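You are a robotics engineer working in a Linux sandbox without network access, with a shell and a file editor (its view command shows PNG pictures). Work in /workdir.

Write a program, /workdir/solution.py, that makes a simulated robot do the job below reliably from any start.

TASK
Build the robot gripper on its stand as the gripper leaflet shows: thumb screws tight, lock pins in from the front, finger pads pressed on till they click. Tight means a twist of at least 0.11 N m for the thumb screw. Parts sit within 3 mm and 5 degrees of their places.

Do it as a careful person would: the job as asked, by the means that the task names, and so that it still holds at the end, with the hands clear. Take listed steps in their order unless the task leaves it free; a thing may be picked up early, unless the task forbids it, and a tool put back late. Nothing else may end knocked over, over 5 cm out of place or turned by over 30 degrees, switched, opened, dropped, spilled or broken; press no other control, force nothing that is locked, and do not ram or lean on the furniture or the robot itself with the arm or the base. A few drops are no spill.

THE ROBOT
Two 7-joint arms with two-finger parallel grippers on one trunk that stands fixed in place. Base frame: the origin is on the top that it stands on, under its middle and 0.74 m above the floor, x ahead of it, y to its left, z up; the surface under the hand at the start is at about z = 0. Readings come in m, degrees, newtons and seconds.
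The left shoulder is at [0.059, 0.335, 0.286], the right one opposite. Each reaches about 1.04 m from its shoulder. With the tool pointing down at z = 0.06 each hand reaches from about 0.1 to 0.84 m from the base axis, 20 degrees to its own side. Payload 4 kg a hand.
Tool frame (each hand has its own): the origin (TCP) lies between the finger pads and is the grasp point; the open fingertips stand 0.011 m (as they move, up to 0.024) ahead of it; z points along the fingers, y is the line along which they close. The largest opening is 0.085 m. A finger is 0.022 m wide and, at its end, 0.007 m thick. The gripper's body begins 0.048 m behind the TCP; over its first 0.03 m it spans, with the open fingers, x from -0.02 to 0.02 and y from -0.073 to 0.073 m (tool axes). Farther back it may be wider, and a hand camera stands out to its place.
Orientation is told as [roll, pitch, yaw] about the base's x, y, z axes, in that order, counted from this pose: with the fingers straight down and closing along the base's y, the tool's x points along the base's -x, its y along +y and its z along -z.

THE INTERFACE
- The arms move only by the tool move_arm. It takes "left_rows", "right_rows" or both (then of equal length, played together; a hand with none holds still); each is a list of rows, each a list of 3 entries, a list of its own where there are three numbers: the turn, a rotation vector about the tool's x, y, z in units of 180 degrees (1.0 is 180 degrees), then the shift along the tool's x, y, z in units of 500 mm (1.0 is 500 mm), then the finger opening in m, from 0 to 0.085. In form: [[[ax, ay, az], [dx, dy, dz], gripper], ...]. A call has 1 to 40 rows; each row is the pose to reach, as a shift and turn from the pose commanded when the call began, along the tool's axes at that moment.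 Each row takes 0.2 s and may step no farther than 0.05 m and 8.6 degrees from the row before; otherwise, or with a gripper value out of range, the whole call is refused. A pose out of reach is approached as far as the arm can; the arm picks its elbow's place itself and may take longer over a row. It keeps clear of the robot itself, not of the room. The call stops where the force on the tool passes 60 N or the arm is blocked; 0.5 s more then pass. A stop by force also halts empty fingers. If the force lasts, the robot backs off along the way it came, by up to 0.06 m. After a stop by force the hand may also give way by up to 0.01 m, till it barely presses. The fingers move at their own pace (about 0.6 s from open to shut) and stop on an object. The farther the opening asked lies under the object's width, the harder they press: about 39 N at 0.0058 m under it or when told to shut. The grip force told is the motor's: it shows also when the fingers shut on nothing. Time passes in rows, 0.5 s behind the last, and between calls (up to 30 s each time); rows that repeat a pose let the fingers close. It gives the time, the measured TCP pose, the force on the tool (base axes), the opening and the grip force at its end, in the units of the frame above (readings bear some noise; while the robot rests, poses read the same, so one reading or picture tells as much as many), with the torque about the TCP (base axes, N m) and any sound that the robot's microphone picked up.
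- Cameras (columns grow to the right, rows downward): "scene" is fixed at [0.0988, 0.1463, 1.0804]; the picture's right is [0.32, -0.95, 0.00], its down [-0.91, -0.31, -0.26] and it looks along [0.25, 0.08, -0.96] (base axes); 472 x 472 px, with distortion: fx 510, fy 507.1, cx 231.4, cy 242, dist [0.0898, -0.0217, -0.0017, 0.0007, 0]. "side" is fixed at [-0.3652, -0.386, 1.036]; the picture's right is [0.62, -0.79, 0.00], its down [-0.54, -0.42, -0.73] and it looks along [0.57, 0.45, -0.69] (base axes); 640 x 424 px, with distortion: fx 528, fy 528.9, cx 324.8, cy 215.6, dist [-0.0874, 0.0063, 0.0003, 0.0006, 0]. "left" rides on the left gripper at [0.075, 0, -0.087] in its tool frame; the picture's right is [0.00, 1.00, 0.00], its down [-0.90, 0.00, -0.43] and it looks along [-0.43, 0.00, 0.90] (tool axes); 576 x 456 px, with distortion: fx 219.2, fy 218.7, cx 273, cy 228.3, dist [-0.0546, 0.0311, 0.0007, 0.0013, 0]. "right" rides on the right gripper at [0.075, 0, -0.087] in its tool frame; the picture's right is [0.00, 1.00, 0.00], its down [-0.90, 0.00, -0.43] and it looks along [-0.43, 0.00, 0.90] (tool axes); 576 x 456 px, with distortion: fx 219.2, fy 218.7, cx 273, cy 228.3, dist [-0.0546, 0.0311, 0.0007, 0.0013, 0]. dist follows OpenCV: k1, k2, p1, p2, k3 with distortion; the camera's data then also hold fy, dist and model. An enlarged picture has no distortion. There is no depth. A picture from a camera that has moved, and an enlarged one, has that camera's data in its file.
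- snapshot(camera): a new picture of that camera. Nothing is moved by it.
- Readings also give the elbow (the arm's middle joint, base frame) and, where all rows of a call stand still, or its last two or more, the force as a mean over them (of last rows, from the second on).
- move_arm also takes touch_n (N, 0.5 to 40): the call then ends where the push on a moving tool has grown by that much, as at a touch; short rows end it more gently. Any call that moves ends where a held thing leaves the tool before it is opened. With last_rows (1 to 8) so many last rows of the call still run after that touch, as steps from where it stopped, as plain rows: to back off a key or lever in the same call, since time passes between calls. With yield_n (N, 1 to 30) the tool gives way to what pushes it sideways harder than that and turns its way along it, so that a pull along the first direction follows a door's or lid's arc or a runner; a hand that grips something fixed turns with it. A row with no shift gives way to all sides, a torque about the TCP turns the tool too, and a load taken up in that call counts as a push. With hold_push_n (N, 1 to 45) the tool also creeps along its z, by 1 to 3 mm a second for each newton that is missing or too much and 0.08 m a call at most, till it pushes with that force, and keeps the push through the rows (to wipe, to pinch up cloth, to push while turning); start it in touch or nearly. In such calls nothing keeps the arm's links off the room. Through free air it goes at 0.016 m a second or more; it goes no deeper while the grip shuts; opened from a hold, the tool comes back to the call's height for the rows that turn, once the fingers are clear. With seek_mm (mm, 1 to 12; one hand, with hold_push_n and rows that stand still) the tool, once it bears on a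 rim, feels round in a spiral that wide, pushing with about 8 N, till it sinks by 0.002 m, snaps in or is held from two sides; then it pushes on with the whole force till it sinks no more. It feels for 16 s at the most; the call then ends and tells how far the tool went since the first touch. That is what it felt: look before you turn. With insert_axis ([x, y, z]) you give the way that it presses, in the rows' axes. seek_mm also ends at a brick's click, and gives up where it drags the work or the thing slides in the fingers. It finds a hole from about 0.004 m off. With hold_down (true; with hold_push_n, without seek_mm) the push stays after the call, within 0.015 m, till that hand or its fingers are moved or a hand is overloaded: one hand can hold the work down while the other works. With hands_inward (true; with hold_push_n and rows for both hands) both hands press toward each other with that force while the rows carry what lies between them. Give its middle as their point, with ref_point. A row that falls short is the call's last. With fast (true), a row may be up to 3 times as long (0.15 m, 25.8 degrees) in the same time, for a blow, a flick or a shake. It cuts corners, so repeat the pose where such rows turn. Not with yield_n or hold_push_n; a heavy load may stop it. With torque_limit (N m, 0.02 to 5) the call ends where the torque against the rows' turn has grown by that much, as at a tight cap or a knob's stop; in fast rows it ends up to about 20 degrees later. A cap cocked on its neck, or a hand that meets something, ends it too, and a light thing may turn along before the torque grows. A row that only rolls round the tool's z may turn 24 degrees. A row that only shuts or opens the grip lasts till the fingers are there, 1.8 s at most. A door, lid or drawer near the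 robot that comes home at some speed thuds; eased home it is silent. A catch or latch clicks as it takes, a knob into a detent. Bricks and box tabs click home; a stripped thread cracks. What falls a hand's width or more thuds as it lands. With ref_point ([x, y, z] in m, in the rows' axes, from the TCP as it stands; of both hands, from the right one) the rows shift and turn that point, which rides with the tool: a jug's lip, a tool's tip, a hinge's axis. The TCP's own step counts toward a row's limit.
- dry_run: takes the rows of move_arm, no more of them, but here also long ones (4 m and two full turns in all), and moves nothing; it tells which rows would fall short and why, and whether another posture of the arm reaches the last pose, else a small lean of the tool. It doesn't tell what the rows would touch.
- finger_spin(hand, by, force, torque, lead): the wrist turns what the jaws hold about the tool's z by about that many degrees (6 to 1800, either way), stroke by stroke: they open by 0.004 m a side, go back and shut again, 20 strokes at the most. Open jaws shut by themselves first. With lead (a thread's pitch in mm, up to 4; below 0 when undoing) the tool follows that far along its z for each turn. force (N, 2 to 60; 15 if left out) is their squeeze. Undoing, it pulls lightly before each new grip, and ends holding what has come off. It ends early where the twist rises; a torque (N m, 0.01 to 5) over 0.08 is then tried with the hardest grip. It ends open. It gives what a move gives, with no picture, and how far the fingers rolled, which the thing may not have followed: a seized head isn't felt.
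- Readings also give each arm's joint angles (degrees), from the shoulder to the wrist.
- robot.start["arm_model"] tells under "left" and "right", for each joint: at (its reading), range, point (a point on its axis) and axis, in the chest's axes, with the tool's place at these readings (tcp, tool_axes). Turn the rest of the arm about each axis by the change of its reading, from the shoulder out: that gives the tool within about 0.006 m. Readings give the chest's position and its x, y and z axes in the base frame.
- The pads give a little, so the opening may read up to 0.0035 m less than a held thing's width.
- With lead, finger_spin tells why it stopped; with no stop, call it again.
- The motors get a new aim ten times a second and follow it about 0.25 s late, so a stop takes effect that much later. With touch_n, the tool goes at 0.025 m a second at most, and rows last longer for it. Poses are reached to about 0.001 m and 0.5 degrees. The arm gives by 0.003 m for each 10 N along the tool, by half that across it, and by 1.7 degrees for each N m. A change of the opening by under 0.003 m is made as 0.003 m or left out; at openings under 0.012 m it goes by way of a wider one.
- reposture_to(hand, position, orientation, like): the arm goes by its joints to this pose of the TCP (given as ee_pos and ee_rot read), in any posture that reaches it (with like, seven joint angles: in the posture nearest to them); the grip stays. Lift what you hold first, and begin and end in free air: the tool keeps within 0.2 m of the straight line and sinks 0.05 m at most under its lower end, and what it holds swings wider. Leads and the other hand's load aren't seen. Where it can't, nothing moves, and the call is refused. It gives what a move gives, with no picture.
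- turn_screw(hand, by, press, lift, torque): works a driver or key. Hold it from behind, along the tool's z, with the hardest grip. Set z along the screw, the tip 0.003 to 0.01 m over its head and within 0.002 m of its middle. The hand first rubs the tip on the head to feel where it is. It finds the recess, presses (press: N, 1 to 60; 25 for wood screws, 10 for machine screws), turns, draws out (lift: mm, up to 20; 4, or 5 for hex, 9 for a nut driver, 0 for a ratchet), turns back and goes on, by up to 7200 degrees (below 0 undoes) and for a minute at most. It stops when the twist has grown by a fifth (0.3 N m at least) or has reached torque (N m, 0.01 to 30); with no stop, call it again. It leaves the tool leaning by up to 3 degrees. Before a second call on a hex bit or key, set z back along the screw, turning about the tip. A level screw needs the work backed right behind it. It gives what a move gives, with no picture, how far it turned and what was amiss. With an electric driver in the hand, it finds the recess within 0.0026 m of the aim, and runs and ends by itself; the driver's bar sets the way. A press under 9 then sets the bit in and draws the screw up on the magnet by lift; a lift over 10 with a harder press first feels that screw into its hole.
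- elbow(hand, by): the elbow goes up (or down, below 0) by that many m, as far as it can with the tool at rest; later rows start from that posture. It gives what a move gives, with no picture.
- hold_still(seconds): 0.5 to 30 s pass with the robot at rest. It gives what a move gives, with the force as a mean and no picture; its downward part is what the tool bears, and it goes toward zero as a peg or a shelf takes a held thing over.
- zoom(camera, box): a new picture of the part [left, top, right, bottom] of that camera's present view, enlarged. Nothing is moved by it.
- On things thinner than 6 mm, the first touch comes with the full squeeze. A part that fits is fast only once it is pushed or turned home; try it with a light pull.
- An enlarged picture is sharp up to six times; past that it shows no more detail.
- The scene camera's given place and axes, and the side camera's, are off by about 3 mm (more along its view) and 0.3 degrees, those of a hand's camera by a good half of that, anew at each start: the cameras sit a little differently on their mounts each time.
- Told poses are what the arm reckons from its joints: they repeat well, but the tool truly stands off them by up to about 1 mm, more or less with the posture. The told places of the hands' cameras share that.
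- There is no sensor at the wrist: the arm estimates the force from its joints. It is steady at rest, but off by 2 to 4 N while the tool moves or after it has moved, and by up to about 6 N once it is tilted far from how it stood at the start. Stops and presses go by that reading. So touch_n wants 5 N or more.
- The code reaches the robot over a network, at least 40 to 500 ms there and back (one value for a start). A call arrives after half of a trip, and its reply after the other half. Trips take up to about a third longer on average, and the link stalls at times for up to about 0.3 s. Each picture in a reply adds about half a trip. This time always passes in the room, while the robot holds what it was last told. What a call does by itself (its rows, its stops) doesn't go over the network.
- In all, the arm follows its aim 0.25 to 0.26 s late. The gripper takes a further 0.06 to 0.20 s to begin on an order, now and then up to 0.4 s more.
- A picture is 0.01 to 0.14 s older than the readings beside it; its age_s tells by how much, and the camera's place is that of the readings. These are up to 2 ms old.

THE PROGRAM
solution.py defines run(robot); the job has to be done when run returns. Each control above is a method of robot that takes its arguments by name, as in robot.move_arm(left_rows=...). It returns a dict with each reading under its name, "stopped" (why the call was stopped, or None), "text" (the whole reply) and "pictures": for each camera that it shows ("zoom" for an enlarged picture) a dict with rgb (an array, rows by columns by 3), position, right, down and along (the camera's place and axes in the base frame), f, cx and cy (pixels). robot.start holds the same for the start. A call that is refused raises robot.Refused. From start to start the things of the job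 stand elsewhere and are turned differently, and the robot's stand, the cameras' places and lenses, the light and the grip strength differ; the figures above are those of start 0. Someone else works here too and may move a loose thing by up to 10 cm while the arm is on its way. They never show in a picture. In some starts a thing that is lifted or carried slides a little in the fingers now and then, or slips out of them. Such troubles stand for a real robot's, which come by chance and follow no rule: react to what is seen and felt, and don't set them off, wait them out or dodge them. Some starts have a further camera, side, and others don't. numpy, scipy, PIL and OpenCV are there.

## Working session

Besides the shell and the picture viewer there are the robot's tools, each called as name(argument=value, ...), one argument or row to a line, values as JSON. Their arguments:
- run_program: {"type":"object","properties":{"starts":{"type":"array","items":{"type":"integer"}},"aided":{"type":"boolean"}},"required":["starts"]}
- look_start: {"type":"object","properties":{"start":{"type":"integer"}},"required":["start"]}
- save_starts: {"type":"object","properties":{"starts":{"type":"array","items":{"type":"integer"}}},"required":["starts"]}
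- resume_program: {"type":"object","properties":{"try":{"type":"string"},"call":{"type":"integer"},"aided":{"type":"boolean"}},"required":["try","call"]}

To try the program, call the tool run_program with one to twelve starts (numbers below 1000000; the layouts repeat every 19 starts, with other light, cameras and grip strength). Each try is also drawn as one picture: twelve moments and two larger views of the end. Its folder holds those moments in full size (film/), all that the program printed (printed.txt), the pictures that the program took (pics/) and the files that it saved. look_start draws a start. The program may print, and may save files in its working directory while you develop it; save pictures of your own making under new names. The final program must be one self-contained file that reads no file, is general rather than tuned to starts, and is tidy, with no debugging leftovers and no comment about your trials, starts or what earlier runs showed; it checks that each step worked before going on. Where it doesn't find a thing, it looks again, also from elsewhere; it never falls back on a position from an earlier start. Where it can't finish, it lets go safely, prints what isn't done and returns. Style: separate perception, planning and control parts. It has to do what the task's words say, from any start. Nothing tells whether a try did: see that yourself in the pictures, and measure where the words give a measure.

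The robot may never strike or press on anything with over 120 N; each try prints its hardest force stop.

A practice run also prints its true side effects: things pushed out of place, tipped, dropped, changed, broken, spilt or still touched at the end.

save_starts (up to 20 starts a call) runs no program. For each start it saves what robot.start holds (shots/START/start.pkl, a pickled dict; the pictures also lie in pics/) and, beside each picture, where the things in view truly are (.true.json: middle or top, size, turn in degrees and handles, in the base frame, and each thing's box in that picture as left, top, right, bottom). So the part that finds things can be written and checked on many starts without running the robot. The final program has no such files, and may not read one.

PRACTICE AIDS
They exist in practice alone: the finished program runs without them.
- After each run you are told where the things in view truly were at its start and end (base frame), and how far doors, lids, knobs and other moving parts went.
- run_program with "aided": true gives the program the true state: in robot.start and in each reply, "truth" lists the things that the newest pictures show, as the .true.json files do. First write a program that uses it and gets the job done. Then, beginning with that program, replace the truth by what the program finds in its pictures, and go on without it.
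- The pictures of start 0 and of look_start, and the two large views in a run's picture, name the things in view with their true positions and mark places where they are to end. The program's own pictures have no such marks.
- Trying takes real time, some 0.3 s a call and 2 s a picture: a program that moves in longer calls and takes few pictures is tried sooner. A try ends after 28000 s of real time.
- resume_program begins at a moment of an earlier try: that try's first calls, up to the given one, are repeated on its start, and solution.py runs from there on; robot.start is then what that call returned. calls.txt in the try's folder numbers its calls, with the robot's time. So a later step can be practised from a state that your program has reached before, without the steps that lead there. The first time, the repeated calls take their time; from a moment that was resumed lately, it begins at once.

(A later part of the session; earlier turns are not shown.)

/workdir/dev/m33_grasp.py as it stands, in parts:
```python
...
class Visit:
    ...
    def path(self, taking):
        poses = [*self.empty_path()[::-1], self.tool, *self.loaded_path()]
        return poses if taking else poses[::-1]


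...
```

```bash
cd /workdir; sed -n '674,684p' runs/027_start0/calls.txt | cut -c1-300; grep -E '^#(67[3-9]|68[0-4]) ' runs/027_start0/log.txt | cut -c1-220;  echo; sed -n '195,203p' runs/027_start5/calls.txt | cut -c1-300;  grep -E '^#(19[5-9]|20[0-3]) ' runs/027_start5/log.txt | cut -c1-220; echo; grep -h -A3 -E 'd20.0 g[1-9]' runs/027_start3/log.txt | grep -E '^#.*move' | head -20 | cut -c1-150
```

```text
674 1615.9 s move_arm
675 1634.2 s move_arm
676 1636.0 s move_arm
677 1636.4 s zoom
678 1638.4 s move_arm
679 1639.5 s move_arm
680 1642.1 s move_arm
681 1645.1 s reposture_to
682 1648.0 s reposture_to
683 1652.0 s reposture_to
684 1653.1 s move_arm
#673 zoom
#674 move r n1 d3.9 g0  > 314.8 260.7 103.0 | -0.2 -0.8 -180.0 F -1.5 -1.2 0.9 w43.9  
#675 move r n13 d19.0 g0 touch=6 > 314.6 260.4 100.2 | -0.1 -0.8 -180.0 F -2.8 0.7 2.0 w43.9  STOP row 6 touch
#676 move r n5 d0.0 g0 hold_=8 seek_=2 > 314.1 259.6 85.1 | -1.0 0.0 -179.6 F -4.6 2.4 7.7 w43.9  the right: [-0.0004, -0.0011, -0.0001]
#677 move r n1 d0.0 g49  > 314.0 259.6 85.0 | -1.0 0.0 -179.5 F -2.2 -0.7 1.9 w48.7  
#678 zoom
#679 move r n3 d20.0 g49  > 316.8 257.0 99.9 | -0.6 0.2 179.5 F -1.7 0.2 0.4 w48.7  
#680 move r n1 d0.0 g49  > 316.6 256.9 99.4 | -0.6 0.1 179.5 F -1.6 0.8 0.4 w48.7  
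#681 move r n8 d120.1 g49  > 316.7 255.5 220.2 | -0.7 0.2 179.5 F -1.0 -0.8 2.1 w48.7  
#682 repo r   > 534.1 -19.1 553.2 | -30.6 12.3 143.1 F -2.6 0.2 0.0 w48.7 q=[34, 15, 2, 52, -1, 80, -66] 
#683 repo r   > 398.3 -328.6 791.1 | -63.2 21.3 100.4 F -6.0 -0.5 1.3 w48.7 q=[-1, -20, 0, 60, -1, 75, -66] 
#684 repo l   > 329.5 205.8 237.0 | 19.9 -20.9 -1.0 F -0.3 0.0 1.2 w85.2 q=[52, 5, -2, 124, 33, 60, 104] 

195 341.0 s move_arm
196 343.4 s move_arm
197 360.8 s move_arm
198 362.4 s move_arm
199 362.7 s zoom
200 364.0 s move_arm
201 365.0 s move_arm
202 366.9 s move_arm
203 369.5 s reposture_to
#195 move r n1 d4.3 g0  > 307.6 74.0 119.4 | 0.1 -0.3 104.9 F -1.2 -0.8 0.4 w19.9  
#196 move r n10 d14.0 g0 touch=6 > 308.0 74.6 113.6 | 0.0 -0.4 104.9 F -1.1 0.5 1.8 w19.9  STOP row 9 touch
#197 move r n5 d0.0 g0 hold_=8 seek_=2 > 308.1 74.8 112.8 | -0.2 -0.5 104.0 F -0.5 4.5 6.7 w19.9  the right: [-0.0001, 0.0, -0.0008]
#198 move r n1 d0.0 g25  > 308.0 74.8 112.7 | -0.2 -0.5 103.9 F -1.8 0.4 0.9 w25.2  
#199 zoom
#200 move r n2 d20.0 g25  > 307.1 71.4 128.5 | 0.2 -0.1 104.9 F 0.1 0.3 -1.2 w25.2  
#201 move r n1 d0.0 g25  > 307.2 71.6 128.3 | 0.2 -0.1 104.9 F 0.2 0.1 -1.0 w25.2  
#202 move r n6 d91.5 g25  > 306.9 71.9 220.5 | 0.1 -0.1 104.9 F -1.5 -0.1 0.1 w25.2  
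#203 repo r   > 493.3 -87.9 513.5 | -24.9 -21.7 81.3 F -1.0 0.1 -0.1 w25.2 q=[32, 3, 4, 74, -1, 70, -132] 

#29 move l n3 d20.0 g19  > 358.3 60.1 117.0 | 0.0 0.0 30.1 F -1.8 0.7 0.9 w19.8  
#30 move l n2 d40.0 g19  > 357.6 59.9 157.7 | 0.0 0.0 30.1 F -1.9 0.7 0.4 w19.8  
#32 move l n2 d62.9 g19  > 358.0 60.0 220.1 | 0.0 0.0 30.2 F -1.1 2.0 0.6 w19.8  
#63 move l n3 d20.0 g17  > 358.5 94.4 121.3 | -0.2 0.0 -179.8 F 0.3 0.6 0.4 w16.3  
#64 move l n1 d40.0 g17  > 359.0 94.1 160.6 | -0.2 0.0 -179.8 F -0.1 -0.5 -0.3 w16.3  
#66 move l n2 d59.1 g17  > 359.1 94.4 220.5 | -0.2 0.0 -179.8 F -1.1 0.9 0.1 w16.3  
#98 move r n2 d20.0 g17  > 358.2 25.8 115.2 | 0.0 -0.1 -0.1 F -0.4 -2.0 -2.0 w16.3  
#99 move r n2 d40.0 g17  > 358.9 25.9 155.1 | 0.0 -0.1 -0.1 F 0.5 -2.1 -0.5 w16.3  
#101 move r n2 d64.6 g17  > 358.5 25.5 220.4 | 0.0 -0.1 -0.1 F -0.9 0.3 -0.5 w16.3  
#132 move r n3 d20.0 g59  > 357.9 59.8 109.6 | 0.1 0.1 -90.2 F 0.1 -0.3 -1.7 w59.7  
#133 move r n1 d40.0 g59  > 357.9 60.3 149.4 | 0.1 0.1 -90.2 F -0.9 -1.2 -1.7 w59.7  
#135 move r n2 d71.0 g59  > 357.6 60.2 220.3 | 0.1 0.1 -90.2 F -0.1 -0.1 -0.4 w59.7  
#168 move r n3 d20.0 g25  > 357.6 124.3 133.5 | -0.1 -0.1 105.1 F -0.3 -2.8 -1.8 w25.1  
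#169 move r n2 d40.0 g25  > 357.4 123.8 173.9 | -0.1 -0.1 105.1 F -1.2 -1.7 -1.6 w25.1  
#171 move r n2 d46.7 g25  > 357.9 123.9 220.0 | -0.1 -0.1 105.1 F -1.5 -1.2 0.8 w25.1  
#226 move l n3 d20.0 g25  > 358.5 -4.7 133.1 | 0.0 -0.3 -75.3 F -0.9 1.0 0.7 w25.1  
#227 move l n2 d40.0 g25  > 357.9 -3.7 173.6 | 0.0 -0.3 -75.3 F -1.4 1.1 0.1 w25.1  
#229 move l n2 d47.3 g25  > 357.8 -3.7 220.6 | 0.0 -0.3 -75.3 F -1.3 2.3 0.1 w25.1  
#288 move r n2 d20.0 g24  > 359.0 80.6 152.8 | -0.1 0.4 -90.8 F -1.1 -1.0 -2.2 w23.9  
#289 move r n1 d40.0 g24  > 359.4 79.9 192.5 | -0.1 0.4 -90.7 F 0.3 -0.9 -1.0 w23.9  
```

```bash
cd /workdir; grep -E '^#(7[0-9]|8[0-9]|9[0-6]) [mr]' runs/027_start5/log.txt | cut -c1-200; echo;  dev/lg 027_start2 "==== rack 1" "==== finger 1" | cut -c1-170 | head -90
```

```text
#71 repo l   > 280.7 63.8 236.3 | -19.9 -21.1 1.0 F 0.5 -1.8 -0.3 w85.3 q=[56, -6, 2, 135, 13, 24, 117] 
#72 move l n1 d0.0 g85  > 280.7 63.8 236.2 | -19.9 -21.1 1.0 F 0.4 -1.8 -0.4 w85.3  
#74 repo l   > 398.6 328.6 791.8 | -62.3 -24.7 77.6 F 0.5 -1.2 -0.5 w85.3 q=[3, -20, 1, 60, 2, 75, 116] 
#75 repo r   > 438.7 13.0 520.0 | 31.9 10.2 -61.7 F 0.6 -0.9 1.3 w85.3 q=[40, 5, -2, 72, -2, 70, 74] 
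#76 repo r   > 105.6 174.0 219.9 | -1.9 1.5 -86.2 F -0.1 1.1 0.5 w85.3 q=[81, 30, -3, 83, -1, 66, 10] 
#77 move r n1 d0.0 g23  > 105.9 174.0 220.1 | -1.9 1.5 -86.2 F 0.0 1.2 0.5 w22.5  
#79 move r n3 d118.2 g23  > 103.7 176.3 101.7 | 0.0 0.0 -86.7 F -0.8 0.9 0.1 w22.5  
#81 move r n1 d29.8 g23  > 104.1 176.4 72.4 | 0.0 0.1 -86.8 F 0.3 0.2 0.0 w22.5  
#82 move r n8 d30.0 g23 touch=8 > 103.7 175.8 41.8 | 0.0 0.1 -86.7 F -0.1 1.2 -0.3 w22.5  
#84 move r n1 d0.3 g23  > 103.7 176.1 42.2 | 0.0 0.1 -86.7 F -0.3 1.1 -0.4 w22.5  
#85 move r n1 d0.0 g0  > 103.7 176.0 42.2 | 0.0 0.1 -86.7 F -0.3 0.8 -0.8 w12.0  
#87 move r n4 d20.0 g0 touch=25 > 104.1 176.4 62.6 | 0.0 0.2 -86.7 F -1.4 0.4 -2.7 w12.0  
#89 move r n4 d157.7 g0  > 104.4 175.8 162.1 | 0.0 0.1 -86.8 F -0.4 1.3 -1.6 w12.0  right hand out of reach, approached as far as the arm can: row 3 (row 3: the arm would meet the other arm; short by 
#90 move r n2 d57.9 g0  > 104.1 175.8 161.9 | 0.0 0.1 -86.7 F -0.5 1.6 -1.6 w12.0  right hand out of reach, approached as far as the arm can: row 1 (row 1: the arm would meet the other arm; short by 0
#91 repo r   > 145.7 47.7 219.8 | 0.2 -0.1 90.1 F -0.4 0.0 -1.9 w12.0 q=[108, 18, 41, 106, -14, 61, -152] 
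#93 move r n3 d117.3 g0  > 145.6 48.0 103.1 | 0.2 -0.1 90.1 F -0.8 0.7 -0.5 w12.0  
#95 move r n19 d54.8 g0 touch=8 > 145.9 47.2 47.6 | 0.2 0.0 90.1 F -2.6 -0.6 -2.0 w12.0  
#96 move r n7 d8.0 g0 touch=5 > 145.8 48.1 42.1 | 0.0 0.0 90.1 F 0.3 -0.6 0.4 w12.0  STOP row 7 touch

==== rack 1 (state_72) cpu 12
== plan rack right w=11.9 tilt 3>0 to=seat grip <0.00 0.00 42.01 | 127.3 127.3 0.0> 0.3s
#94 move r n11 d15.0 g0 touch=6 > 359.8 26.0 112.7 | 0.1 -0.3 -0.1 F -0.3 -0.9 1.1 w12.0  STOP row 5 touch
  * touch 0.01182 <0.23 -0.58 11.82 | -0.0 0.0 -0.1>
#95 move r n5 d0.0 g0 hold_=8 seek_=2 > 356.8 29.6 100.9 | -0.3 0.0 -0.7 F 1.4 -0.3 1.4 w12.0  the right: [-0.0028, 0.0037, -0.012] STOP row 5 sank/held
  * seek 2.23e-05 <3.53 2.63 0.02 | 0.3 0.4 -0.7>
  * end 2.23e-05 <3.53 2.63 0.02 | 0.3 0.4 -0.7>
  * misfit <6.34 0.66 -0.17 | -0.8 -0.0 -0.6>
  * closed -0.002198
  * closed 0.002246
  * closed 0.0001136
==== cover 0 (state_159) cpu 23
== plan cover left w=54.0 tilt 2>0 to=seat grip <0.00 0.00 18.91 | 0.0 180.0 0.0> 0.7s
#173 move l n5 d166.1 g0  > 425.7 -203.4 161.9 | 0.0 0.1 -96.0 F -0.4 -0.7 1.5 w0.0  STOP row 4 the held thing left the tool
!! Trying again: the left hand didn't get where it should (stopped in row 4 (left hand): the held thing left the tool; the commanded pose is now the measured one).
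!! Looking again: the cover has slipped out of the fingers.
== plan cover right w=54.0 tilt 3>0 to=seat grip <0.00 0.00 18.91 | 0.0 180.0 0.0> 0.3s
#247 move r n5 d165.4 g0  > 426.7 -205.2 178.7 | 0.0 0.0 83.8 F -0.2 -0.4 0.3 w3.6  STOP row 4 the held thing left the tool
!! Trying again: the right hand didn't get where it should (stopped in row 4 (right hand): the held thing left the tool; the commanded pose is now the measured one).
!! Looking again: the cover has slipped out of the fingers.
== plan cover right w=54.0 tilt 9>7 to=seat grip <2.17 0.00 20.11 | -179.7 -0.0 11.0> 1.0s
  * like 0.1631
  * like 0.7705
  . held <1.09 0.04 2.65 | -0.0 0.3 0.1> True
  * like 0.7802
#330 move r n19 d27.0 g0 touch=6 > 358.5 60.9 92.8 | 0.1 -7.1 -90.1 F -0.2 -0.3 1.8 w54.0  STOP row 19 touch
  * touch 0.001386 <0.51 -0.05 1.39 | -0.0 -0.1 -0.1>
  * end 0.001386 <0.51 -0.05 1.39 | -0.0 -0.1 -0.1>
  * misfit <0.65 1.04 -0.22 | -2.8 0.2 0.0>
  * closed -9.595e-05
==== thumb screw 0 (state_344) cpu 49
== plan thumb screw right w=19.9 tilt 7>7 to=seat grip <0.00 -1.89 44.14 | -123.7 123.7 7.6> 0.6s
#366 move r n10 d14.0 g0 touch=6 > 359.1 125.4 115.1 | -0.1 -6.8 -105.2 F -0.5 -0.9 0.1 w20.0  STOP row 6 touch
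  * touch 0.007315 <0.32 -0.42 7.31 | -0.0 -0.1 -0.1>
#367 move r n5 d0.0 g0 hold_=8 seek_=2 > 358.6 125.3 112.7 | -0.1 -6.8 -105.1 F -0.9 0.8 7.6 w20.0  the right: [0.0, 0.0, -0.0004]
  * seek 0.004918 <0.77 -0.17 4.92 | -0.0 -0.1 0.0>
  * end 0.004918 <0.77 -0.17 4.92 | -0.0 -0.1 0.0>
!! Trying again: the right hand didn't get where it should (None).
  * misfit <-0.14 0.23 5.20 | -0.6 0.2 -0.0>
#388 fing r  by=720 lead=0.7 torqu=0.18 > 358.0 124.5 115.8 | 0.3 -0.3 119.8 F 0.0 -0.1 0.8 w29.3  fingers rolled: 720.0 strokes: 5
#390 fing r  by=720 lead=0.7 torqu=0.18 > 358.3 124.2 114.8 | 0.1 -0.3 119.4 F -0.8 0.2 0.6 w29.3  fingers rolled: 720.0 strokes: 5
#392 fing r  by=720 lead=0.7 torqu=0.18 > 358.5 124.1 115.4 | 0.0 -0.9 151.2 F -0.6 -0.8 0.1 w29.3  fingers rolled: 556.0 strokes: 5 stopped: the twist at the wrist rose 
  * misfit <0.14 0.26 0.26 | -0.0 -0.4 0.0>
  * closed 0.003726
!! Looking again: the rack isn't where it was.
  * closed 0.003726
!! Looking again: the rack isn't where it was.
  * closed 0.003726
!! Looking again: the rack isn't where it was.
  * closed 0.003726
!! Looking again: the rack isn't where it was.
==== thumb screw 1 (state_417) cpu 58
== plan thumb screw left w=19.9 tilt 1>0 to=seat grip <0.00 0.00 44.35 | 127.3 127.3 0.0> 0.5s
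#439 move l n10 d14.0 g0 touch=6 > 358.3 -4.5 112.4 | -0.2 -0.6 -74.7 F -0.6 -1.7 2.6 w20.0  STOP row 9 touch
  * touch 0.005175 <-0.26 -0.94 5.17 | -0.2 0.1 0.2>
  * end 0.005175 <-0.26 -0.94 5.17 | -0.2 0.1 0.2>
  * misfit <-0.20 -0.15 6.07 | -0.1 0.4 -0.0>
#461 fing r  by=720 lead=0.7 torqu=0.18 > 358.3 -3.5 115.7 | 0.2 -0.2 60.1 F 0.3 0.2 1.0 w29.3  fingers rolled: 720.0 strokes: 5
#463 fing r  by=720 lead=0.7 torqu=0.18 > 358.2 -4.1 115.9 | 0.5 -0.5 60.1 F 0.8 -0.6 0.9 w29.3  fingers rolled: 720.0 strokes: 5
#465 fing r  by=720 lead=0.7 torqu=0.18 > 358.4 -3.9 116.4 | 0.6 -0.7 94.2 F -0.2 -0.1 1.4 w29.3  fingers rolled: 552.0 strokes: 5 stopped: the twist at the wrist rose to
  * misfit <-0.05 0.09 0.72 | 0.3 -0.1 -0.0>
  * closed 0.003609
!! Looking again: the rack isn't where it was.
  * closed 0.003609
  * closed 8.009e-05
==== finger 0 (state_515) cpu 68
== plan finger left w=18.8 tilt 1>0 to=seat grip <11.50 0.00 57.39 | 0.0 180.0 0.0> 1.7s
  * touch 0.0007207 <-0.14 0.32 0.72 | -0.1 0.1 0.0>
  * press -0.001607 10.81 0
  * push 0.0007205 <-0.14 0.42 0.72 | -0.1 0.1 0.0>
  * end 0.0007205 <-0.14 0.42 0.72 | -0.1 0.1 0.0>
  * misfit <-4.08 0.03 1.49 | 0.2 0.6 -0.6>
  * closed 0.00254
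  * closed -0.0007491
```

```bash
cd /workdir; grep -H -E "held (None|.*True)|left the tool" runs/027_start*/log.txt | grep -v '!!' | cut -c6-200;  dev/lg 027_start3 "==== wrist" | cut -c1-200 | head -40
```

```text
027_start2/log.txt:#173 move l n5 d166.1 g0  > 425.7 -203.4 161.9 | 0.0 0.1 -96.0 F -0.4 -0.7 1.5 w0.0  STOP row 4 the held thing left the tool
027_start2/log.txt:#247 move r n5 d165.4 g0  > 426.7 -205.2 178.7 | 0.0 0.0 83.8 F -0.2 -0.4 0.3 w3.6  STOP row 4 the held thing left the tool
027_start2/log.txt:  . held <1.09 0.04 2.65 | -0.0 0.3 0.1> True
027_start3/log.txt:#627 repo l   > 322.5 -153.2 220.0 | -0.1 0.9 10.7 F -1.2 1.3 1.4 w0.0 q=[59, 37, -4, 71, 1, 73, 107] heard: thud stopped (left hand): the held thing left the tool
027_start4/log.txt:  . held <3.82 -0.00 5.01 | 0.2 -13.8 -0.3> True
027_start4/log.txt:  . held <9.14 0.02 -0.24 | 0.1 -18.4 -0.1> True
==== wrist camera 0 (state_580) cpu 63
== plan wrist camera left w=43.7 tilt 28>60 to=holder grip <0.00 20.51 22.84 | 90.7 -90.7 52.4> 1.4s
  * touch -0.0002695 <-0.05 0.04 -0.27 | -0.1 0.2 -0.2>
  * end -0.0002695 <-0.05 0.04 -0.27 | -0.1 0.2 -0.2>
== plan wrist camera left w=43.7 tilt 0>0 to=seat grip <0.00 -6.00 22.69 | 127.3 127.3 0.0> 0.5s
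#627 repo l   > 322.5 -153.2 220.0 | -0.1 0.9 10.7 F -1.2 1.3 1.4 w0.0 q=[59, 37, -4, 71, 1, 73, 107] heard: thud stopped (left hand): the held thing left the tool
!! Trying again: the left arm was stopped on its way (stopped (left hand): the held thing left the tool; the commanded pose is now the measured one).
!! Looking again: the wrist camera has slipped out of the fingers.
== plan wrist camera right w=43.7 tilt 25>0 to=bench grip <0.00 22.75 17.00 | 69.3 -69.3 69.3> 8.8s
  . camera n=1 e=0.46 p=0.73 s=0.85 by <-3.98 -0.02 4.44 | 2.5 2.8 -1.6>
!! Looking again: the wrist camera isn't where it was.
!! Trying again: no way found to move the wrist camera.
!! Trying again: no way found to move the wrist camera.
!! Trying again: no way found to move the wrist camera.
!! Trying again: no way found to move the wrist camera.
!! Trying again: no way found to move the wrist camera.
!! Giving up: the wrist camera couldn't be fitted.
!! Not done: wrist camera.
```

View /workdir/runs/027_start3/film.png

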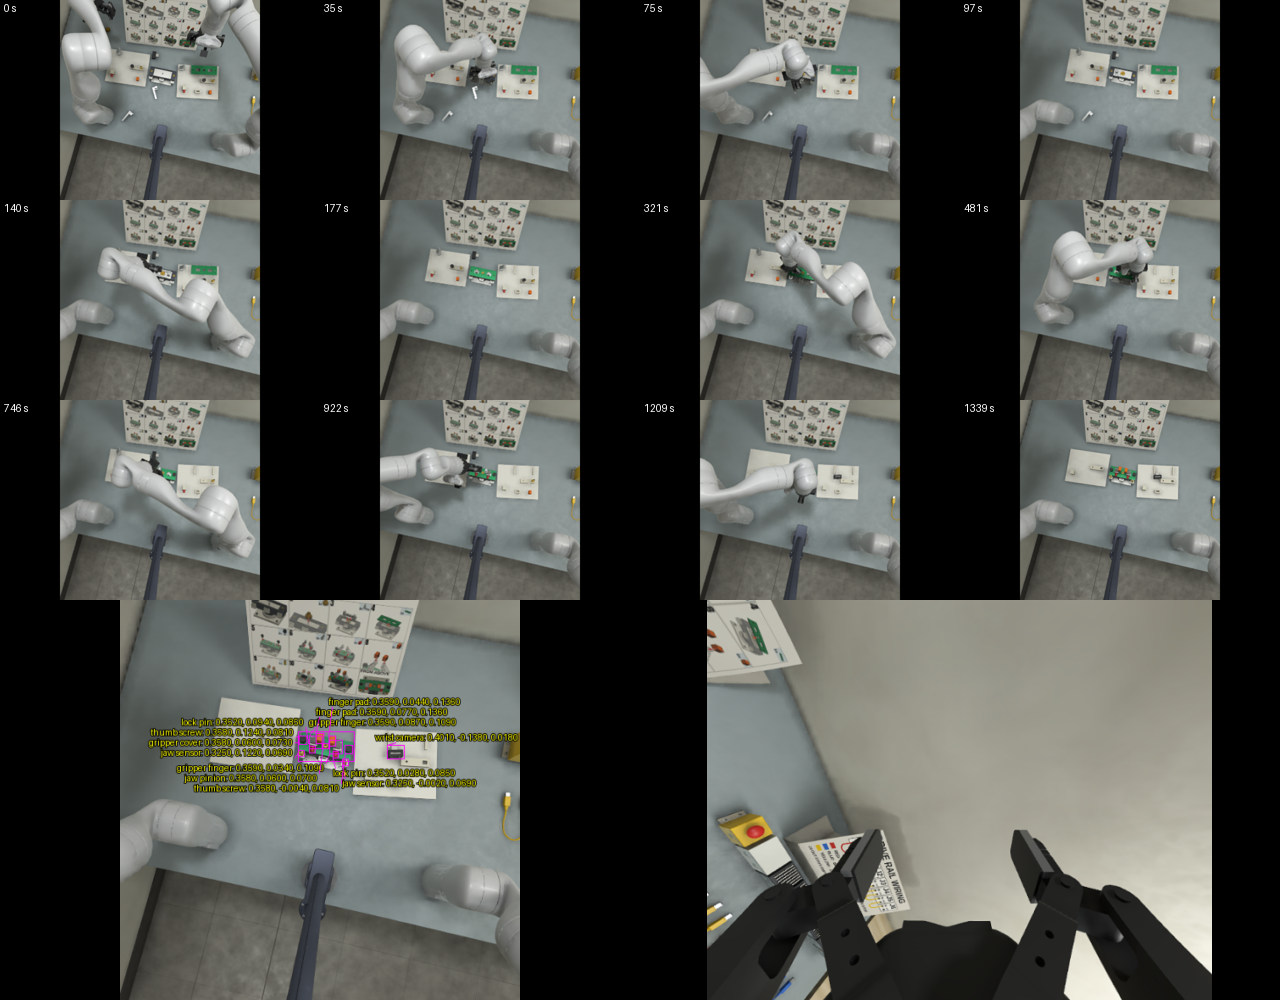

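```bash
cd /workdir; grep -nE '^#6(2[0-9]|[3-5][0-9]) |^  \.|^==' runs/027_start3/log.txt | tail -48 | cut -c1-170; ls runs/027_start3/pics | tail -12 | tr '\n' ' '
```

```text
922:  . camera n=2 e=0.86 p=1.00 s=0.91 by <0.10 -0.72 0.17 | 0.2 0.0 0.1>
923:== plan wrist camera left w=43.7 tilt 0>0 to=seat grip <0.00 -6.00 22.69 | 127.3 127.3 0.0> 0.5s
928:  . camera n=1 e=0.82 p=1.00 s=0.93 by <-0.29 0.51 0.05 | 0.2 0.0 0.1>
931:  . camera n=2 e=0.84 p=0.96 s=0.93 by <0.26 -0.02 -0.12 | 0.3 0.0 0.1>
934:#620 zoom
935:  . camera n=3 e=0.81 p=0.96 s=0.94 by <0.13 -0.27 0.19 | 0.2 -0.0 0.0>
936:#621 move l n1 d0.4 g55  > 321.4 -155.6 46.6 | -0.2 0.9 9.0 F -0.5 0.7 2.4 w54.7  
937:#622 move l n1 d0.0 g0  > 321.3 -155.5 46.5 | -0.2 0.9 9.0 F -0.2 1.0 2.6 w44.1  
938:#623 zoom
939:#624 move l n4 d22.0 g0 touch=25 > 321.9 -155.8 68.8 | -0.2 0.9 9.0 F 0.1 0.7 -0.2 w44.1  
940:#625 zoom
942:  . held <-0.33 -0.01 0.19 | -0.1 1.2 0.1>
943:#626 move l n4 d151.5 g0  > 321.9 -155.7 220.6 | -0.2 0.9 9.0 F -0.2 0.8 0.0 w44.1  
944:#627 repo l   > 322.5 -153.2 220.0 | -0.1 0.9 10.7 F -1.2 1.3 1.4 w0.0 q=[59, 37, -4, 71, 1, 73, 107] heard: thud stopped (left hand): the held thing left the tool
946:#628 move l n1 d0.0 g0  > 322.5 -153.7 220.4 | -0.2 0.8 10.7 F -0.9 1.2 1.3 w0.0  
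947:#629 repo l   > 222.7 33.0 219.8 | 0.1 0.1 -89.7 F -0.8 0.4 1.3 w0.0 q=[62, 10, 0, 113, 0, 57, -151] 
949:#630 repo l   > 439.7 104.3 490.6 | 17.3 -27.9 -64.1 F -0.5 -1.2 0.9 w0.0 q=[32, -5, 1, 86, 0, 66, -151] 
950:#631 repo l   > 399.1 328.4 791.5 | 47.1 -51.7 -54.0 F -0.4 -2.2 1.2 w0.0 q=[-2, -20, 0, 60, -2, 75, -149] 
951:#632 repo r   > 241.9 -42.1 278.1 | 17.5 -1.9 2.4 F 0.9 0.0 1.4 w85.1 q=[43, -3, -4, 118, -14, 52, 143] 
952:#633 move r n1 d0.0 g85  > 242.7 -42.1 278.2 | 17.5 -1.9 2.3 F 0.7 -0.2 1.4 w85.1  
953:#634 zoom
954:#635 repo r   > 235.1 114.9 279.3 | -16.7 -3.4 -2.0 F 0.5 -0.9 -2.1 w85.1 q=[73, 36, 0, 63, 8, 96, 104] 
955:#636 move r n1 d0.0 g85  > 235.0 115.0 279.6 | -16.6 -3.4 -2.0 F 1.6 -1.5 -1.4 w85.1  
956:#637 zoom
957:#638 repo r   > 459.5 -57.2 531.5 | 23.7 -9.2 -41.9 F -0.7 -0.8 0.5 w85.1 q=[41, 8, 6, 62, 2, 85, 105] 
958:#639 repo r   > 398.8 -328.9 791.1 | 64.2 -12.7 -84.2 F 1.1 0.6 -3.7 w85.1 q=[1, -20, 0, 60, 1, 75, 103] 
959:#640 repo l   > 458.8 113.9 441.2 | 26.3 -1.4 -100.2 F -0.3 -0.5 1.1 w0.0 q=[28, 2, -7, 86, 10, 68, -117] 
960:#641 repo l   > 255.5 73.0 166.5 | -19.6 13.4 177.7 F -1.6 1.2 2.3 w0.0 q=[71, 22, 0, 114, 22, 60, -85] 
961:#642 move l n1 d0.0 g85  > 255.8 72.7 166.6 | -19.6 13.5 177.6 F -1.3 0.3 2.0 w85.1  
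962:#643 zoom
963:#644 repo l   > 458.5 113.1 442.6 | 23.4 13.1 -130.0 F -0.2 -1.2 -0.5 w85.1 q=[39, 1, 4, 86, 11, 68, -84] 
964:#645 repo l   > 398.4 329.1 792.1 | 64.8 4.9 -92.3 F 0.9 -2.0 0.7 w85.1 q=[-1, -20, 0, 60, -1, 75, -84] 
965:#646 repo r   > 525.9 -67.6 514.1 | 29.2 -6.6 -57.1 F 0.7 -0.8 1.7 w85.1 q=[31, 11, -2, 64, 6, 76, 92] 
966:#647 repo r   > 345.1 136.6 193.9 | -5.0 -11.5 -30.8 F 1.8 -0.5 -0.2 w85.1 q=[64, 42, -2, 68, 12, 77, 80] 
967:#648 move r n1 d0.0 g85  > 344.9 137.6 194.0 | -5.0 -11.4 -30.9 F 0.1 1.1 -0.6 w85.1  
968:#649 zoom
969:== plan wrist camera right w=43.7 tilt 25>0 to=bench grip <0.00 22.75 17.00 | 69.3 -69.3 69.3> 8.8s
970:#650 repo r   > 324.3 171.7 220.5 | 17.6 -18.2 -89.1 F 1.5 -0.2 -0.5 w85.1 q=[74, 47, -1, 56, 23, 90, 17] 
971:#651 move r n1 d0.0 g55  > 324.3 171.6 220.1 | 17.6 -18.2 -89.1 F 1.4 -0.1 -1.4 w55.1  
972:#652 zoom
973:  . camera n=1 e=0.46 p=0.73 s=0.85 by <-3.98 -0.02 4.44 | 2.5 2.8 -1.6>
975:#653 repo r   > 520.7 -55.2 522.7 | 19.0 21.5 -123.6 F -0.3 -1.6 -0.4 w55.1 q=[38, 14, 1, 58, 11, 82, 17] 
976:#654 repo r   > 398.2 -328.6 791.7 | 31.5 60.1 -144.7 F 2.4 -0.8 -2.3 w55.1 q=[0, -20, 0, 60, 0, 75, 17] 
977:#655 repo l   > 291.6 97.6 282.6 | -14.6 -5.8 121.0 F 1.9 0.2 2.7 w85.1 q=[58, 8, -1, 105, 15, 74, -4] 
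978:#656 move l n1 d0.0 g85  > 291.7 97.7 282.8 | -14.6 -5.8 121.0 F 2.0 0.3 2.7 w85.1  
979:#657 zoom
980:#658 repo l   > 398.7 328.8 791.5 | 9.4 64.6 -169.5 F 0.1 -1.3 0.9 w85.1 q=[0, -20, 0, 60, 0, 75, -4] 
981:#659 repo r   > 511.0 -65.8 561.6 | 26.1 14.4 -94.6 F 0.8 -0.6 -0.9 w55.1 q=[31, 12, -3, 53, 7, 86, 49] 
686_zoom.json 686_zoom.png 692_zoom.json 692_zoom.png 698_zoom.json 698_zoom.png 702_zoom.json 702_zoom.png 707_zoom.json 707_zoom.png 712_zoom.json 712_zoom.png 
```

```bash
cd /workdir; dev/ov 027_start3 652 664 2 1; ls runs/027_start3/ov | tail -3; tail -12 runs/027_start3/log.txt | cut -c1-150
```

```text
0620_camera.jpg
0625_held.jpg
0652_camera.jpg
#660 repo r   > 337.5 170.5 288.0 | -4.9 -11.6 -31.0 F 0.5 -0.1 -0.9 w55.1 q=[66, 44, -2, 47, 12, 96, 82] 
#661 move r n1 d0.0 g85  > 337.7 169.7 288.8 | -5.1 -11.5 -30.9 F -0.6 0.0 0.1 w85.1  
#662 zoom
!! Trying again: no way found to move the wrist camera.
!! Trying again: no way found to move the wrist camera.
!! Trying again: no way found to move the wrist camera.
!! Trying again: no way found to move the wrist camera.
!! Trying again: no way found to move the wrist camera.
!! Giving up: the wrist camera couldn't be fitted.
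#663 repo r   > 510.3 -66.4 561.4 | 29.6 -1.1 -65.5 F 1.7 -0.9 0.8 w85.1 q=[33, 12, 0, 53, 5, 86, 82] 
#664 repo r   > 398.9 -329.0 791.8 | 64.7 7.4 -93.4 F 3.1 0.3 -3.4 w85.1 q=[1, -20, 0, 60, 1, 75, 81] 
!! Not done: wrist camera.
```

View /workdir/tmp/a.png

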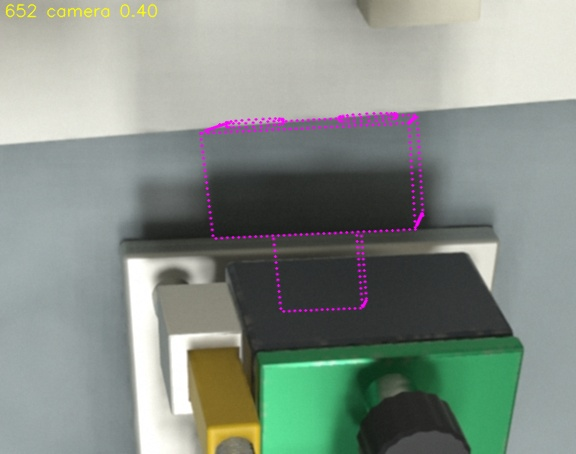

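```bash
cd /workdir; ALL=1 W=150 dev/lg 027_start4 "==== lock pin" "==== finger pad" | grep -vE '^#[0-9]+ repo|^  \* like|closed' | awk '/binds/{f=1} {a[NR]=$0} f&&!d{for(i=NR-14;i<NR;i++)print a[i]; d=1} f{print}' | grep -vE 'd0.0 g85|finger n=' | head -90
```

```text
==== lock pin 0 (state_379) cpu 51
== plan lock pin left w=12.8 tilt 15>15 to=seat grip <0.00 -21.51 18.00 | -69.3 -69.3 -69.3> 0.5s
#381 move l n1 d0.0 g24  > 228.4 145.4 219.8 | 15.1 -0.1 5.0 F 0.0 -1.0 -0.6 w24.0  
  . pin n=1 e=0.81 p=0.88 s=0.58 by <-0.52 -0.03 0.53 | -0.0 -0.0 -0.0>
#383 move l n3 d115.0 g24  > 227.2 146.2 104.9 | 15.3 -0.1 5.0 F -0.7 -0.9 -0.7 w24.0  
  . pin n=2 e=0.80 p=1.00 s=0.65 by <-0.35 -0.47 0.34 | 0.0 -0.0 -0.0>
#385 move l n1 d30.6 g24  > 226.5 154.2 75.8 | 15.1 -0.1 5.1 F -0.4 0.1 0.8 w24.0  
#386 move l n8 d30.0 g24 touch=8 > 225.7 162.6 46.3 | 15.2 -0.1 5.0 F -0.2 -0.4 -0.2 w24.0  
  . pin n=3 e=0.83 p=1.00 s=0.65 by <-0.15 -0.94 -0.32 | 0.0 -0.0 -0.0>
#388 move l n1 d1.0 g24  > 225.7 162.4 45.6 | 15.1 -0.1 5.0 F -0.9 0.1 -0.6 w24.0  
#390 move l n1 d0.0 g12  > 226.3 162.3 45.7 | 15.1 -0.1 5.1 F -1.7 -0.2 -0.4 w12.8  
#392 move l n4 d11.0 g12  > 215.1 161.7 45.3 | 15.1 -0.1 5.0 F 0.8 -0.3 -1.3 w12.8  
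#394 move l n4 d11.0 g12  > 204.4 160.0 44.9 | 15.1 -0.1 5.1 F -0.1 0.0 -1.0 w12.8  
!! Trying again: the lock pin binds in its holder.
#396 move l n1 d0.0 g24  > 204.7 160.0 44.8 | 15.1 -0.1 4.9 F 0.5 -0.4 -0.6 w23.7  
#398 move l n2 d20.0 g24  > 204.5 154.7 64.5 | 15.1 -0.1 4.9 F -0.9 -0.5 -0.4 w23.7  
#399 move l n2 d40.0 g24  > 205.1 144.8 103.3 | 15.0 -0.1 4.9 F -0.3 -1.1 -2.0 w23.7  
#401 move l n3 d116.8 g24  > 205.7 144.8 219.5 | 14.9 -0.2 4.9 F -0.4 -0.5 -0.5 w23.7  
== plan lock pin left w=12.8 tilt 15>15 to=seat grip <0.00 -21.51 14.00 | -69.3 69.3 69.3> 0.7s
#403 move l n1 d0.0 g24  > 209.6 145.0 219.7 | -15.1 0.0 -175.1 F -0.8 -1.6 0.0 w23.7  
  . pin n=1 e=0.56 p=0.78 s=0.74 by <-0.54 0.28 -0.42 | 0.0 -0.1 -0.0>
#405 move l n3 d117.6 g24  > 210.2 144.6 101.7 | -15.3 0.1 -174.9 F -1.7 -0.4 -1.3 w23.7  
  . pin n=2 e=0.54 p=0.90 s=0.74 by <-0.53 0.64 -0.07 | 0.0 -0.2 -0.0>
#407 move l n1 d30.6 g24  > 209.5 151.5 73.0 | -15.1 0.2 -174.4 F -0.5 -0.7 -1.2 w23.7  
#408 move l n8 d30.0 g24 touch=8 > 208.7 159.7 43.9 | -15.1 0.2 -174.4 F 0.1 -1.2 -0.7 w23.7  
  . pin n=3 e=0.53 p=0.95 s=0.74 by <-0.20 1.41 -0.28 | -0.0 -0.2 -0.0>
#410 move l n1 d1.5 g24  > 209.0 159.5 42.6 | -15.1 0.2 -174.4 F -0.6 -0.6 0.0 w23.7  
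#412 move l n1 d0.0 g12  > 208.9 159.6 42.7 | -15.1 0.2 -174.5 F -1.0 -0.5 0.2 w11.5  
#414 move l n4 d11.0 g12  > 198.1 158.6 42.4 | -15.0 0.2 -174.5 F -1.4 -1.4 -1.4 w11.5  
#416 move l n4 d11.0 g12  > 187.4 157.5 42.0 | -15.1 0.2 -174.5 F 0.1 -0.5 -0.3 w11.5  
#418 move l n4 d11.0 g12  > 176.6 156.7 41.9 | -15.0 0.2 -174.5 F 1.2 -0.7 -2.1 w11.5  
#420 move l n1 d0.0 g0  > 176.8 156.7 41.8 | -15.1 0.2 -174.5 F 1.2 -0.7 -2.1 w0.0  
!! Trying again: the fingers didn't close on the lock pin as planned.
#421 move l n1 d0.0 g0  > 176.8 156.7 41.8 | -15.0 0.2 -174.5 F 1.3 -0.4 -2.1 w0.0  
#422 move l n11 d178.9 g0  > 177.6 141.4 220.4 | -15.0 0.3 -174.5 F -1.3 -0.3 -1.0 w0.0  
== plan lock pin right w=12.8 tilt 15>21 to=seat grip <0.00 -20.04 19.58 | -80.2 80.2 61.5> 0.7s
#427 move r n1 d0.0 g24  > 192.8 164.5 220.0 | -0.3 15.4 -174.8 F -0.4 -2.1 0.3 w24.0  
  . pin n=1 e=0.31 p=0.39 s=0.74 by <0.42 0.30 -5.38 | 0.0 0.0 0.0>
!! Looking again: the lock pin isn't where it was.
== plan lock pin right w=12.8 tilt 26>21 to=seat grip <0.00 -20.04 19.58 | -80.2 80.2 61.5> 0.9s
#436 move r n1 d0.0 g24  > 171.0 169.2 220.0 | 5.0 25.7 -173.8 F 0.9 -2.1 0.5 w24.0  
  . pin n=1 e=0.72 p=0.87 s=0.83 by <-0.26 -0.35 -0.06 | -0.3 0.3 0.2>
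#438 move r n4 d132.8 g24  > 171.6 169.8 87.2 | 4.7 25.3 -174.1 F 0.0 -0.1 -0.9 w24.0  
  . pin n=2 e=0.72 p=0.91 s=0.89 by <-0.77 0.59 0.56 | -0.1 0.1 0.1>
#440 move r n1 d30.4 g24  > 184.6 169.5 59.6 | 5.2 25.2 -173.9 F 0.5 -0.8 -0.1 w24.0  
#441 move r n8 d30.0 g24 touch=8 > 195.9 168.1 34.0 | 5.0 25.1 -173.8 F -3.7 -2.8 3.8 w23.7  
  . pin n=3 e=0.72 p=0.96 s=0.88 by <-0.21 -0.29 0.21 | 0.1 0.1 0.2>
#443 move r n1 d0.4 g24  > 196.0 168.1 33.9 | 4.9 25.1 -173.9 F -3.6 -2.7 5.2 w23.7  
#444 move r n1 d0.0 g0  > 196.9 168.0 33.6 | 5.2 25.1 -173.7 F -0.7 -1.6 4.3 w12.8  
#446 move r n4 d20.0 g0 touch=25 > 197.2 167.7 52.9 | 5.4 25.1 -173.6 F 1.9 -1.2 -0.8 w12.8  
  . held <3.82 -0.00 5.01 | 0.2 -13.8 -0.3> True
#448 move r n5 d167.8 g0  > 196.7 167.2 220.6 | 5.4 25.1 -173.7 F -0.2 -0.7 -0.6 w12.8  
  . held <9.14 0.02 -0.24 | 0.1 -18.4 -0.1> True
!! Trying again: the lock pin doesn't go in.
#451 move r n1 d0.0 g0  > 237.2 333.0 220.0 | -33.4 24.7 164.2 F 0.4 -0.3 1.9 w12.8  
#457 move r n4 d121.8 g0  > 92.6 197.1 98.0 | 0.6 -42.7 15.0 F 0.3 -0.8 2.1 w12.8  
#459 move r n12 d34.1 g0 touch=8 > 92.7 197.4 64.3 | 0.5 -42.6 15.0 F -1.3 -1.0 1.8 w12.8  
#460 move r n7 d8.0 g0 touch=5 > 92.6 197.4 57.9 | 0.7 -42.7 14.9 F 0.9 1.1 5.4 w12.8  
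#461 move r n1 d0.0 g24  > 93.1 196.7 56.0 | 0.7 -42.7 14.9 F -1.0 -0.1 2.8 w23.7  
#463 move r n3 d20.0 g24  > 80.0 193.1 70.4 | 0.7 -42.7 14.9 F -0.2 -0.7 1.7 w23.7  
#464 move r n2 d40.0 g24  > 54.1 186.2 100.6 | 0.8 -42.7 14.8 F -0.3 -0.5 0.3 w23.7  
#466 move r n3 d119.9 g24  > 54.0 186.1 220.5 | 0.7 -42.7 14.9 F 0.1 -0.3 0.7 w23.7  
  . pin n=2 e=0.06 p=0.38 s=1.00 by <1.53 -0.59 -0.78 | 0.3 0.6 -0.0>
  . pin n=2 e=0.07 p=0.38 s=1.00 by <0.20 -0.23 -0.27 | 0.0 0.0 0.0>
!! Looking again: the lock pin didn't stay where it was laid.
== plan lock pin left w=12.8 tilt 0>15 to=seat grip <0.00 -21.51 18.00 | -69.3 -69.3 -69.3> 0.5s
#483 move l n1 d0.0 g24  > 213.8 623.5 219.7 | -0.2 0.3 0.4 F -0.3 -1.1 -1.4 w23.7  
  . pin n=1 e=0.77 p=0.88 s=0.58 by <0.18 -0.06 0.56 | -0.0 -0.0 -0.0>
#485 move l n3 d112.6 g24  > 213.1 622.8 107.1 | -0.3 0.3 0.4 F -0.6 0.0 -1.0 w23.7  
  . pin n=2 e=0.79 p=1.00 s=0.65 by <0.12 -0.44 0.20 | 0.0 -0.0 0.0>
#487 move l n1 d30.4 g24  > 213.2 623.5 77.0 | -0.2 0.3 0.4 F 0.4 -0.5 -0.9 w23.7  
#488 move l n8 d30.0 g24 touch=8 > 212.6 623.0 47.4 | -0.2 0.3 0.4 F -1.5 -1.0 -0.8 w23.7  
  . pin n=3 e=0.83 p=1.00 s=0.63 by <-0.30 -0.23 -0.24 | -0.0 -0.0 -0.0>
#490 move l n1 d0.4 g24  > 212.6 622.9 47.3 | -0.2 0.2 0.4 F -1.4 -0.8 -0.7 w23.7  
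#492 move l n1 d0.0 g12  > 212.5 623.6 47.3 | -0.2 0.3 0.3 F -0.9 -0.6 -1.5 w12.8  
#494 move l n4 d11.0 g12  > 202.1 623.3 47.0 | -0.2 0.2 0.3 F 0.0 -0.5 -0.7 w12.8  
#496 move l n4 d11.0 g12  > 190.8 622.9 46.5 | -0.2 0.3 0.3 F 1.8 -1.3 0.2 w12.8  
#498 move l n4 d11.0 g12  > 179.4 623.4 46.5 | -0.2 0.2 0.3 F 0.1 0.1 -1.1 w12.8  
#500 move l n1 d0.0 g0  > 179.6 623.3 46.3 | -0.2 0.3 0.3 F 0.1 0.3 -1.2 w12.8  
  . held <-0.13 0.01 0.07 | -0.0 -0.0 -0.0>
#502 move l n5 d173.8 g0  > 179.9 622.8 219.9 | -0.2 0.3 0.3 F -0.8 -0.2 -0.7 w12.8  
#506 move l n3 d114.7 g0  > 243.9 349.8 105.5 | -15.2 0.4 -0.1 F 0.7 0.3 -1.5 w12.8  
#509 move l n1 d4.1 g0  > 248.3 350.1 105.4 | -15.2 0.5 -0.7 F -0.5 0.5 -0.7 w12.8  
#510 move l n20 d30.0 g0 touch=6 > 278.0 350.1 105.2 | -15.2 0.5 -0.7 F 0.2 -0.7 -1.7 w12.8  
  * touch -0.001075 <-0.11 0.14 -1.07 | 0.0 0.2 -0.1>
#511 move l n4 d3.0 g0  > 278.3 349.9 105.3 | -15.3 0.7 -0.7 F -2.9 0.1 -1.1 w12.8  
  * press 0.000384 2.893 0
#512 move l n4 d3.0 g0  > 278.9 349.7 105.6 | -15.3 1.2 -0.7 F -7.4 1.7 -0.3 w12.8  
  * press 0.0009836 7.411 0
```

```bash
cd /workdir; dev/raw 027_start4 387,389,391,393,395,397,400,404,409 3 0.7; cp tmp/a.png tmp/b.png; dev/ov 027_start4 439,442,447,449 4 0.6; ls runs/027_start4/ov | awk -F_ '$1>434&&$1<470' | tr '\n' ' '
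```

```text
389 missing
391 missing
393 missing
395 missing
397 missing
400 missing
0437_pin.jpg 0439_pin.jpg 0442_pin.jpg 0447_held.jpg 0450_held.jpg 0456_held.jpg 0458_held.jpg 0465_pin.jpg 
```

View /workdir/tmp/b.png

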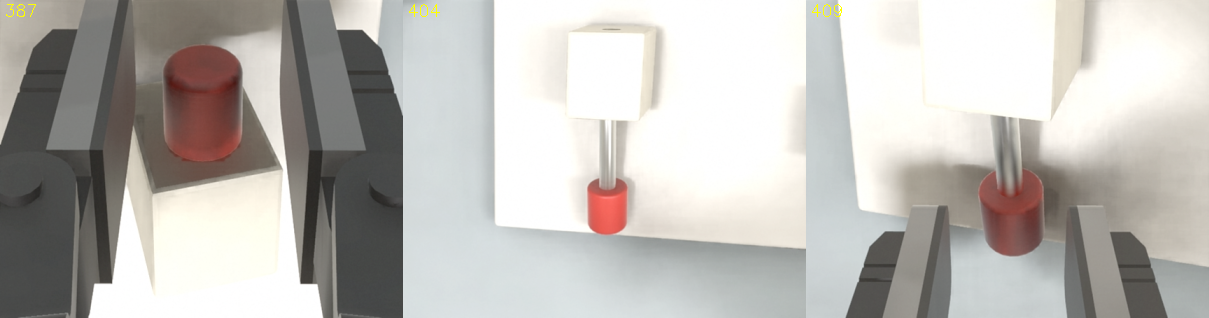

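View /workdir/tmp/a.png

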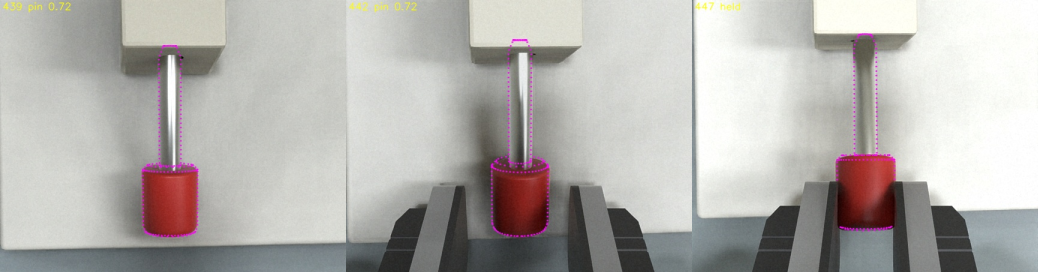

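```bash
cd /workdir; cat > dev/pic <<'EOF'
#!/usr/bin/env python
# usage: pic run n1,n2 [cols scale] : the program's pictures by call number
import sys,glob,re,cv2,numpy as np,os
run=sys.argv[1]; ns=[int(x) for x in sys.argv[2].split(',') if x]; cols=int(sys.argv[3]) if len(sys.argv)>3 else 3; k=float(sys.argv[4]) if len(sys.argv)>4 else .75
calls=[int(m) for m in re.findall(r'^#(\d+) zoom',open(f'/workdir/runs/{run}/log.txt').read(),re.M)]
fs=sorted(glob.glob(f'/workdir/runs/{run}/pics/*_zoom.png'),key=lambda f:int(os.path.basename(f).split('_')[0]))[-len(calls):]
if len(fs)!=len(calls): print('counts differ',len(fs),len(calls))
ims=[]
for n in ns:
    im=cv2.imread(fs[calls.index(n)]); cv2.putText(im,str(n),(4,18),0,.7,(0,255,255),2); ims.append(cv2.resize(im,None,fx=k,fy=k,interpolation=cv2.INTER_AREA))
h=max(i.shape[0] for i in ims);w=max(i.shape[1] for i in ims); cols=min(cols,len(ims))
M=np.zeros((h*((len(ims)+cols-1)//cols),w*cols,3),np.uint8)
for k,i in enumerate(ims): M[k//cols*h:k//cols*h+i.shape[0],k%cols*w:k%cols*w+i.shape[1]]=i
cv2.imwrite('/workdir/tmp/a.png',M)
EOF
chmod +x dev/pic; dev/pic 027_start4 389,393,395 3 0.8
```

```text
(no output)
```

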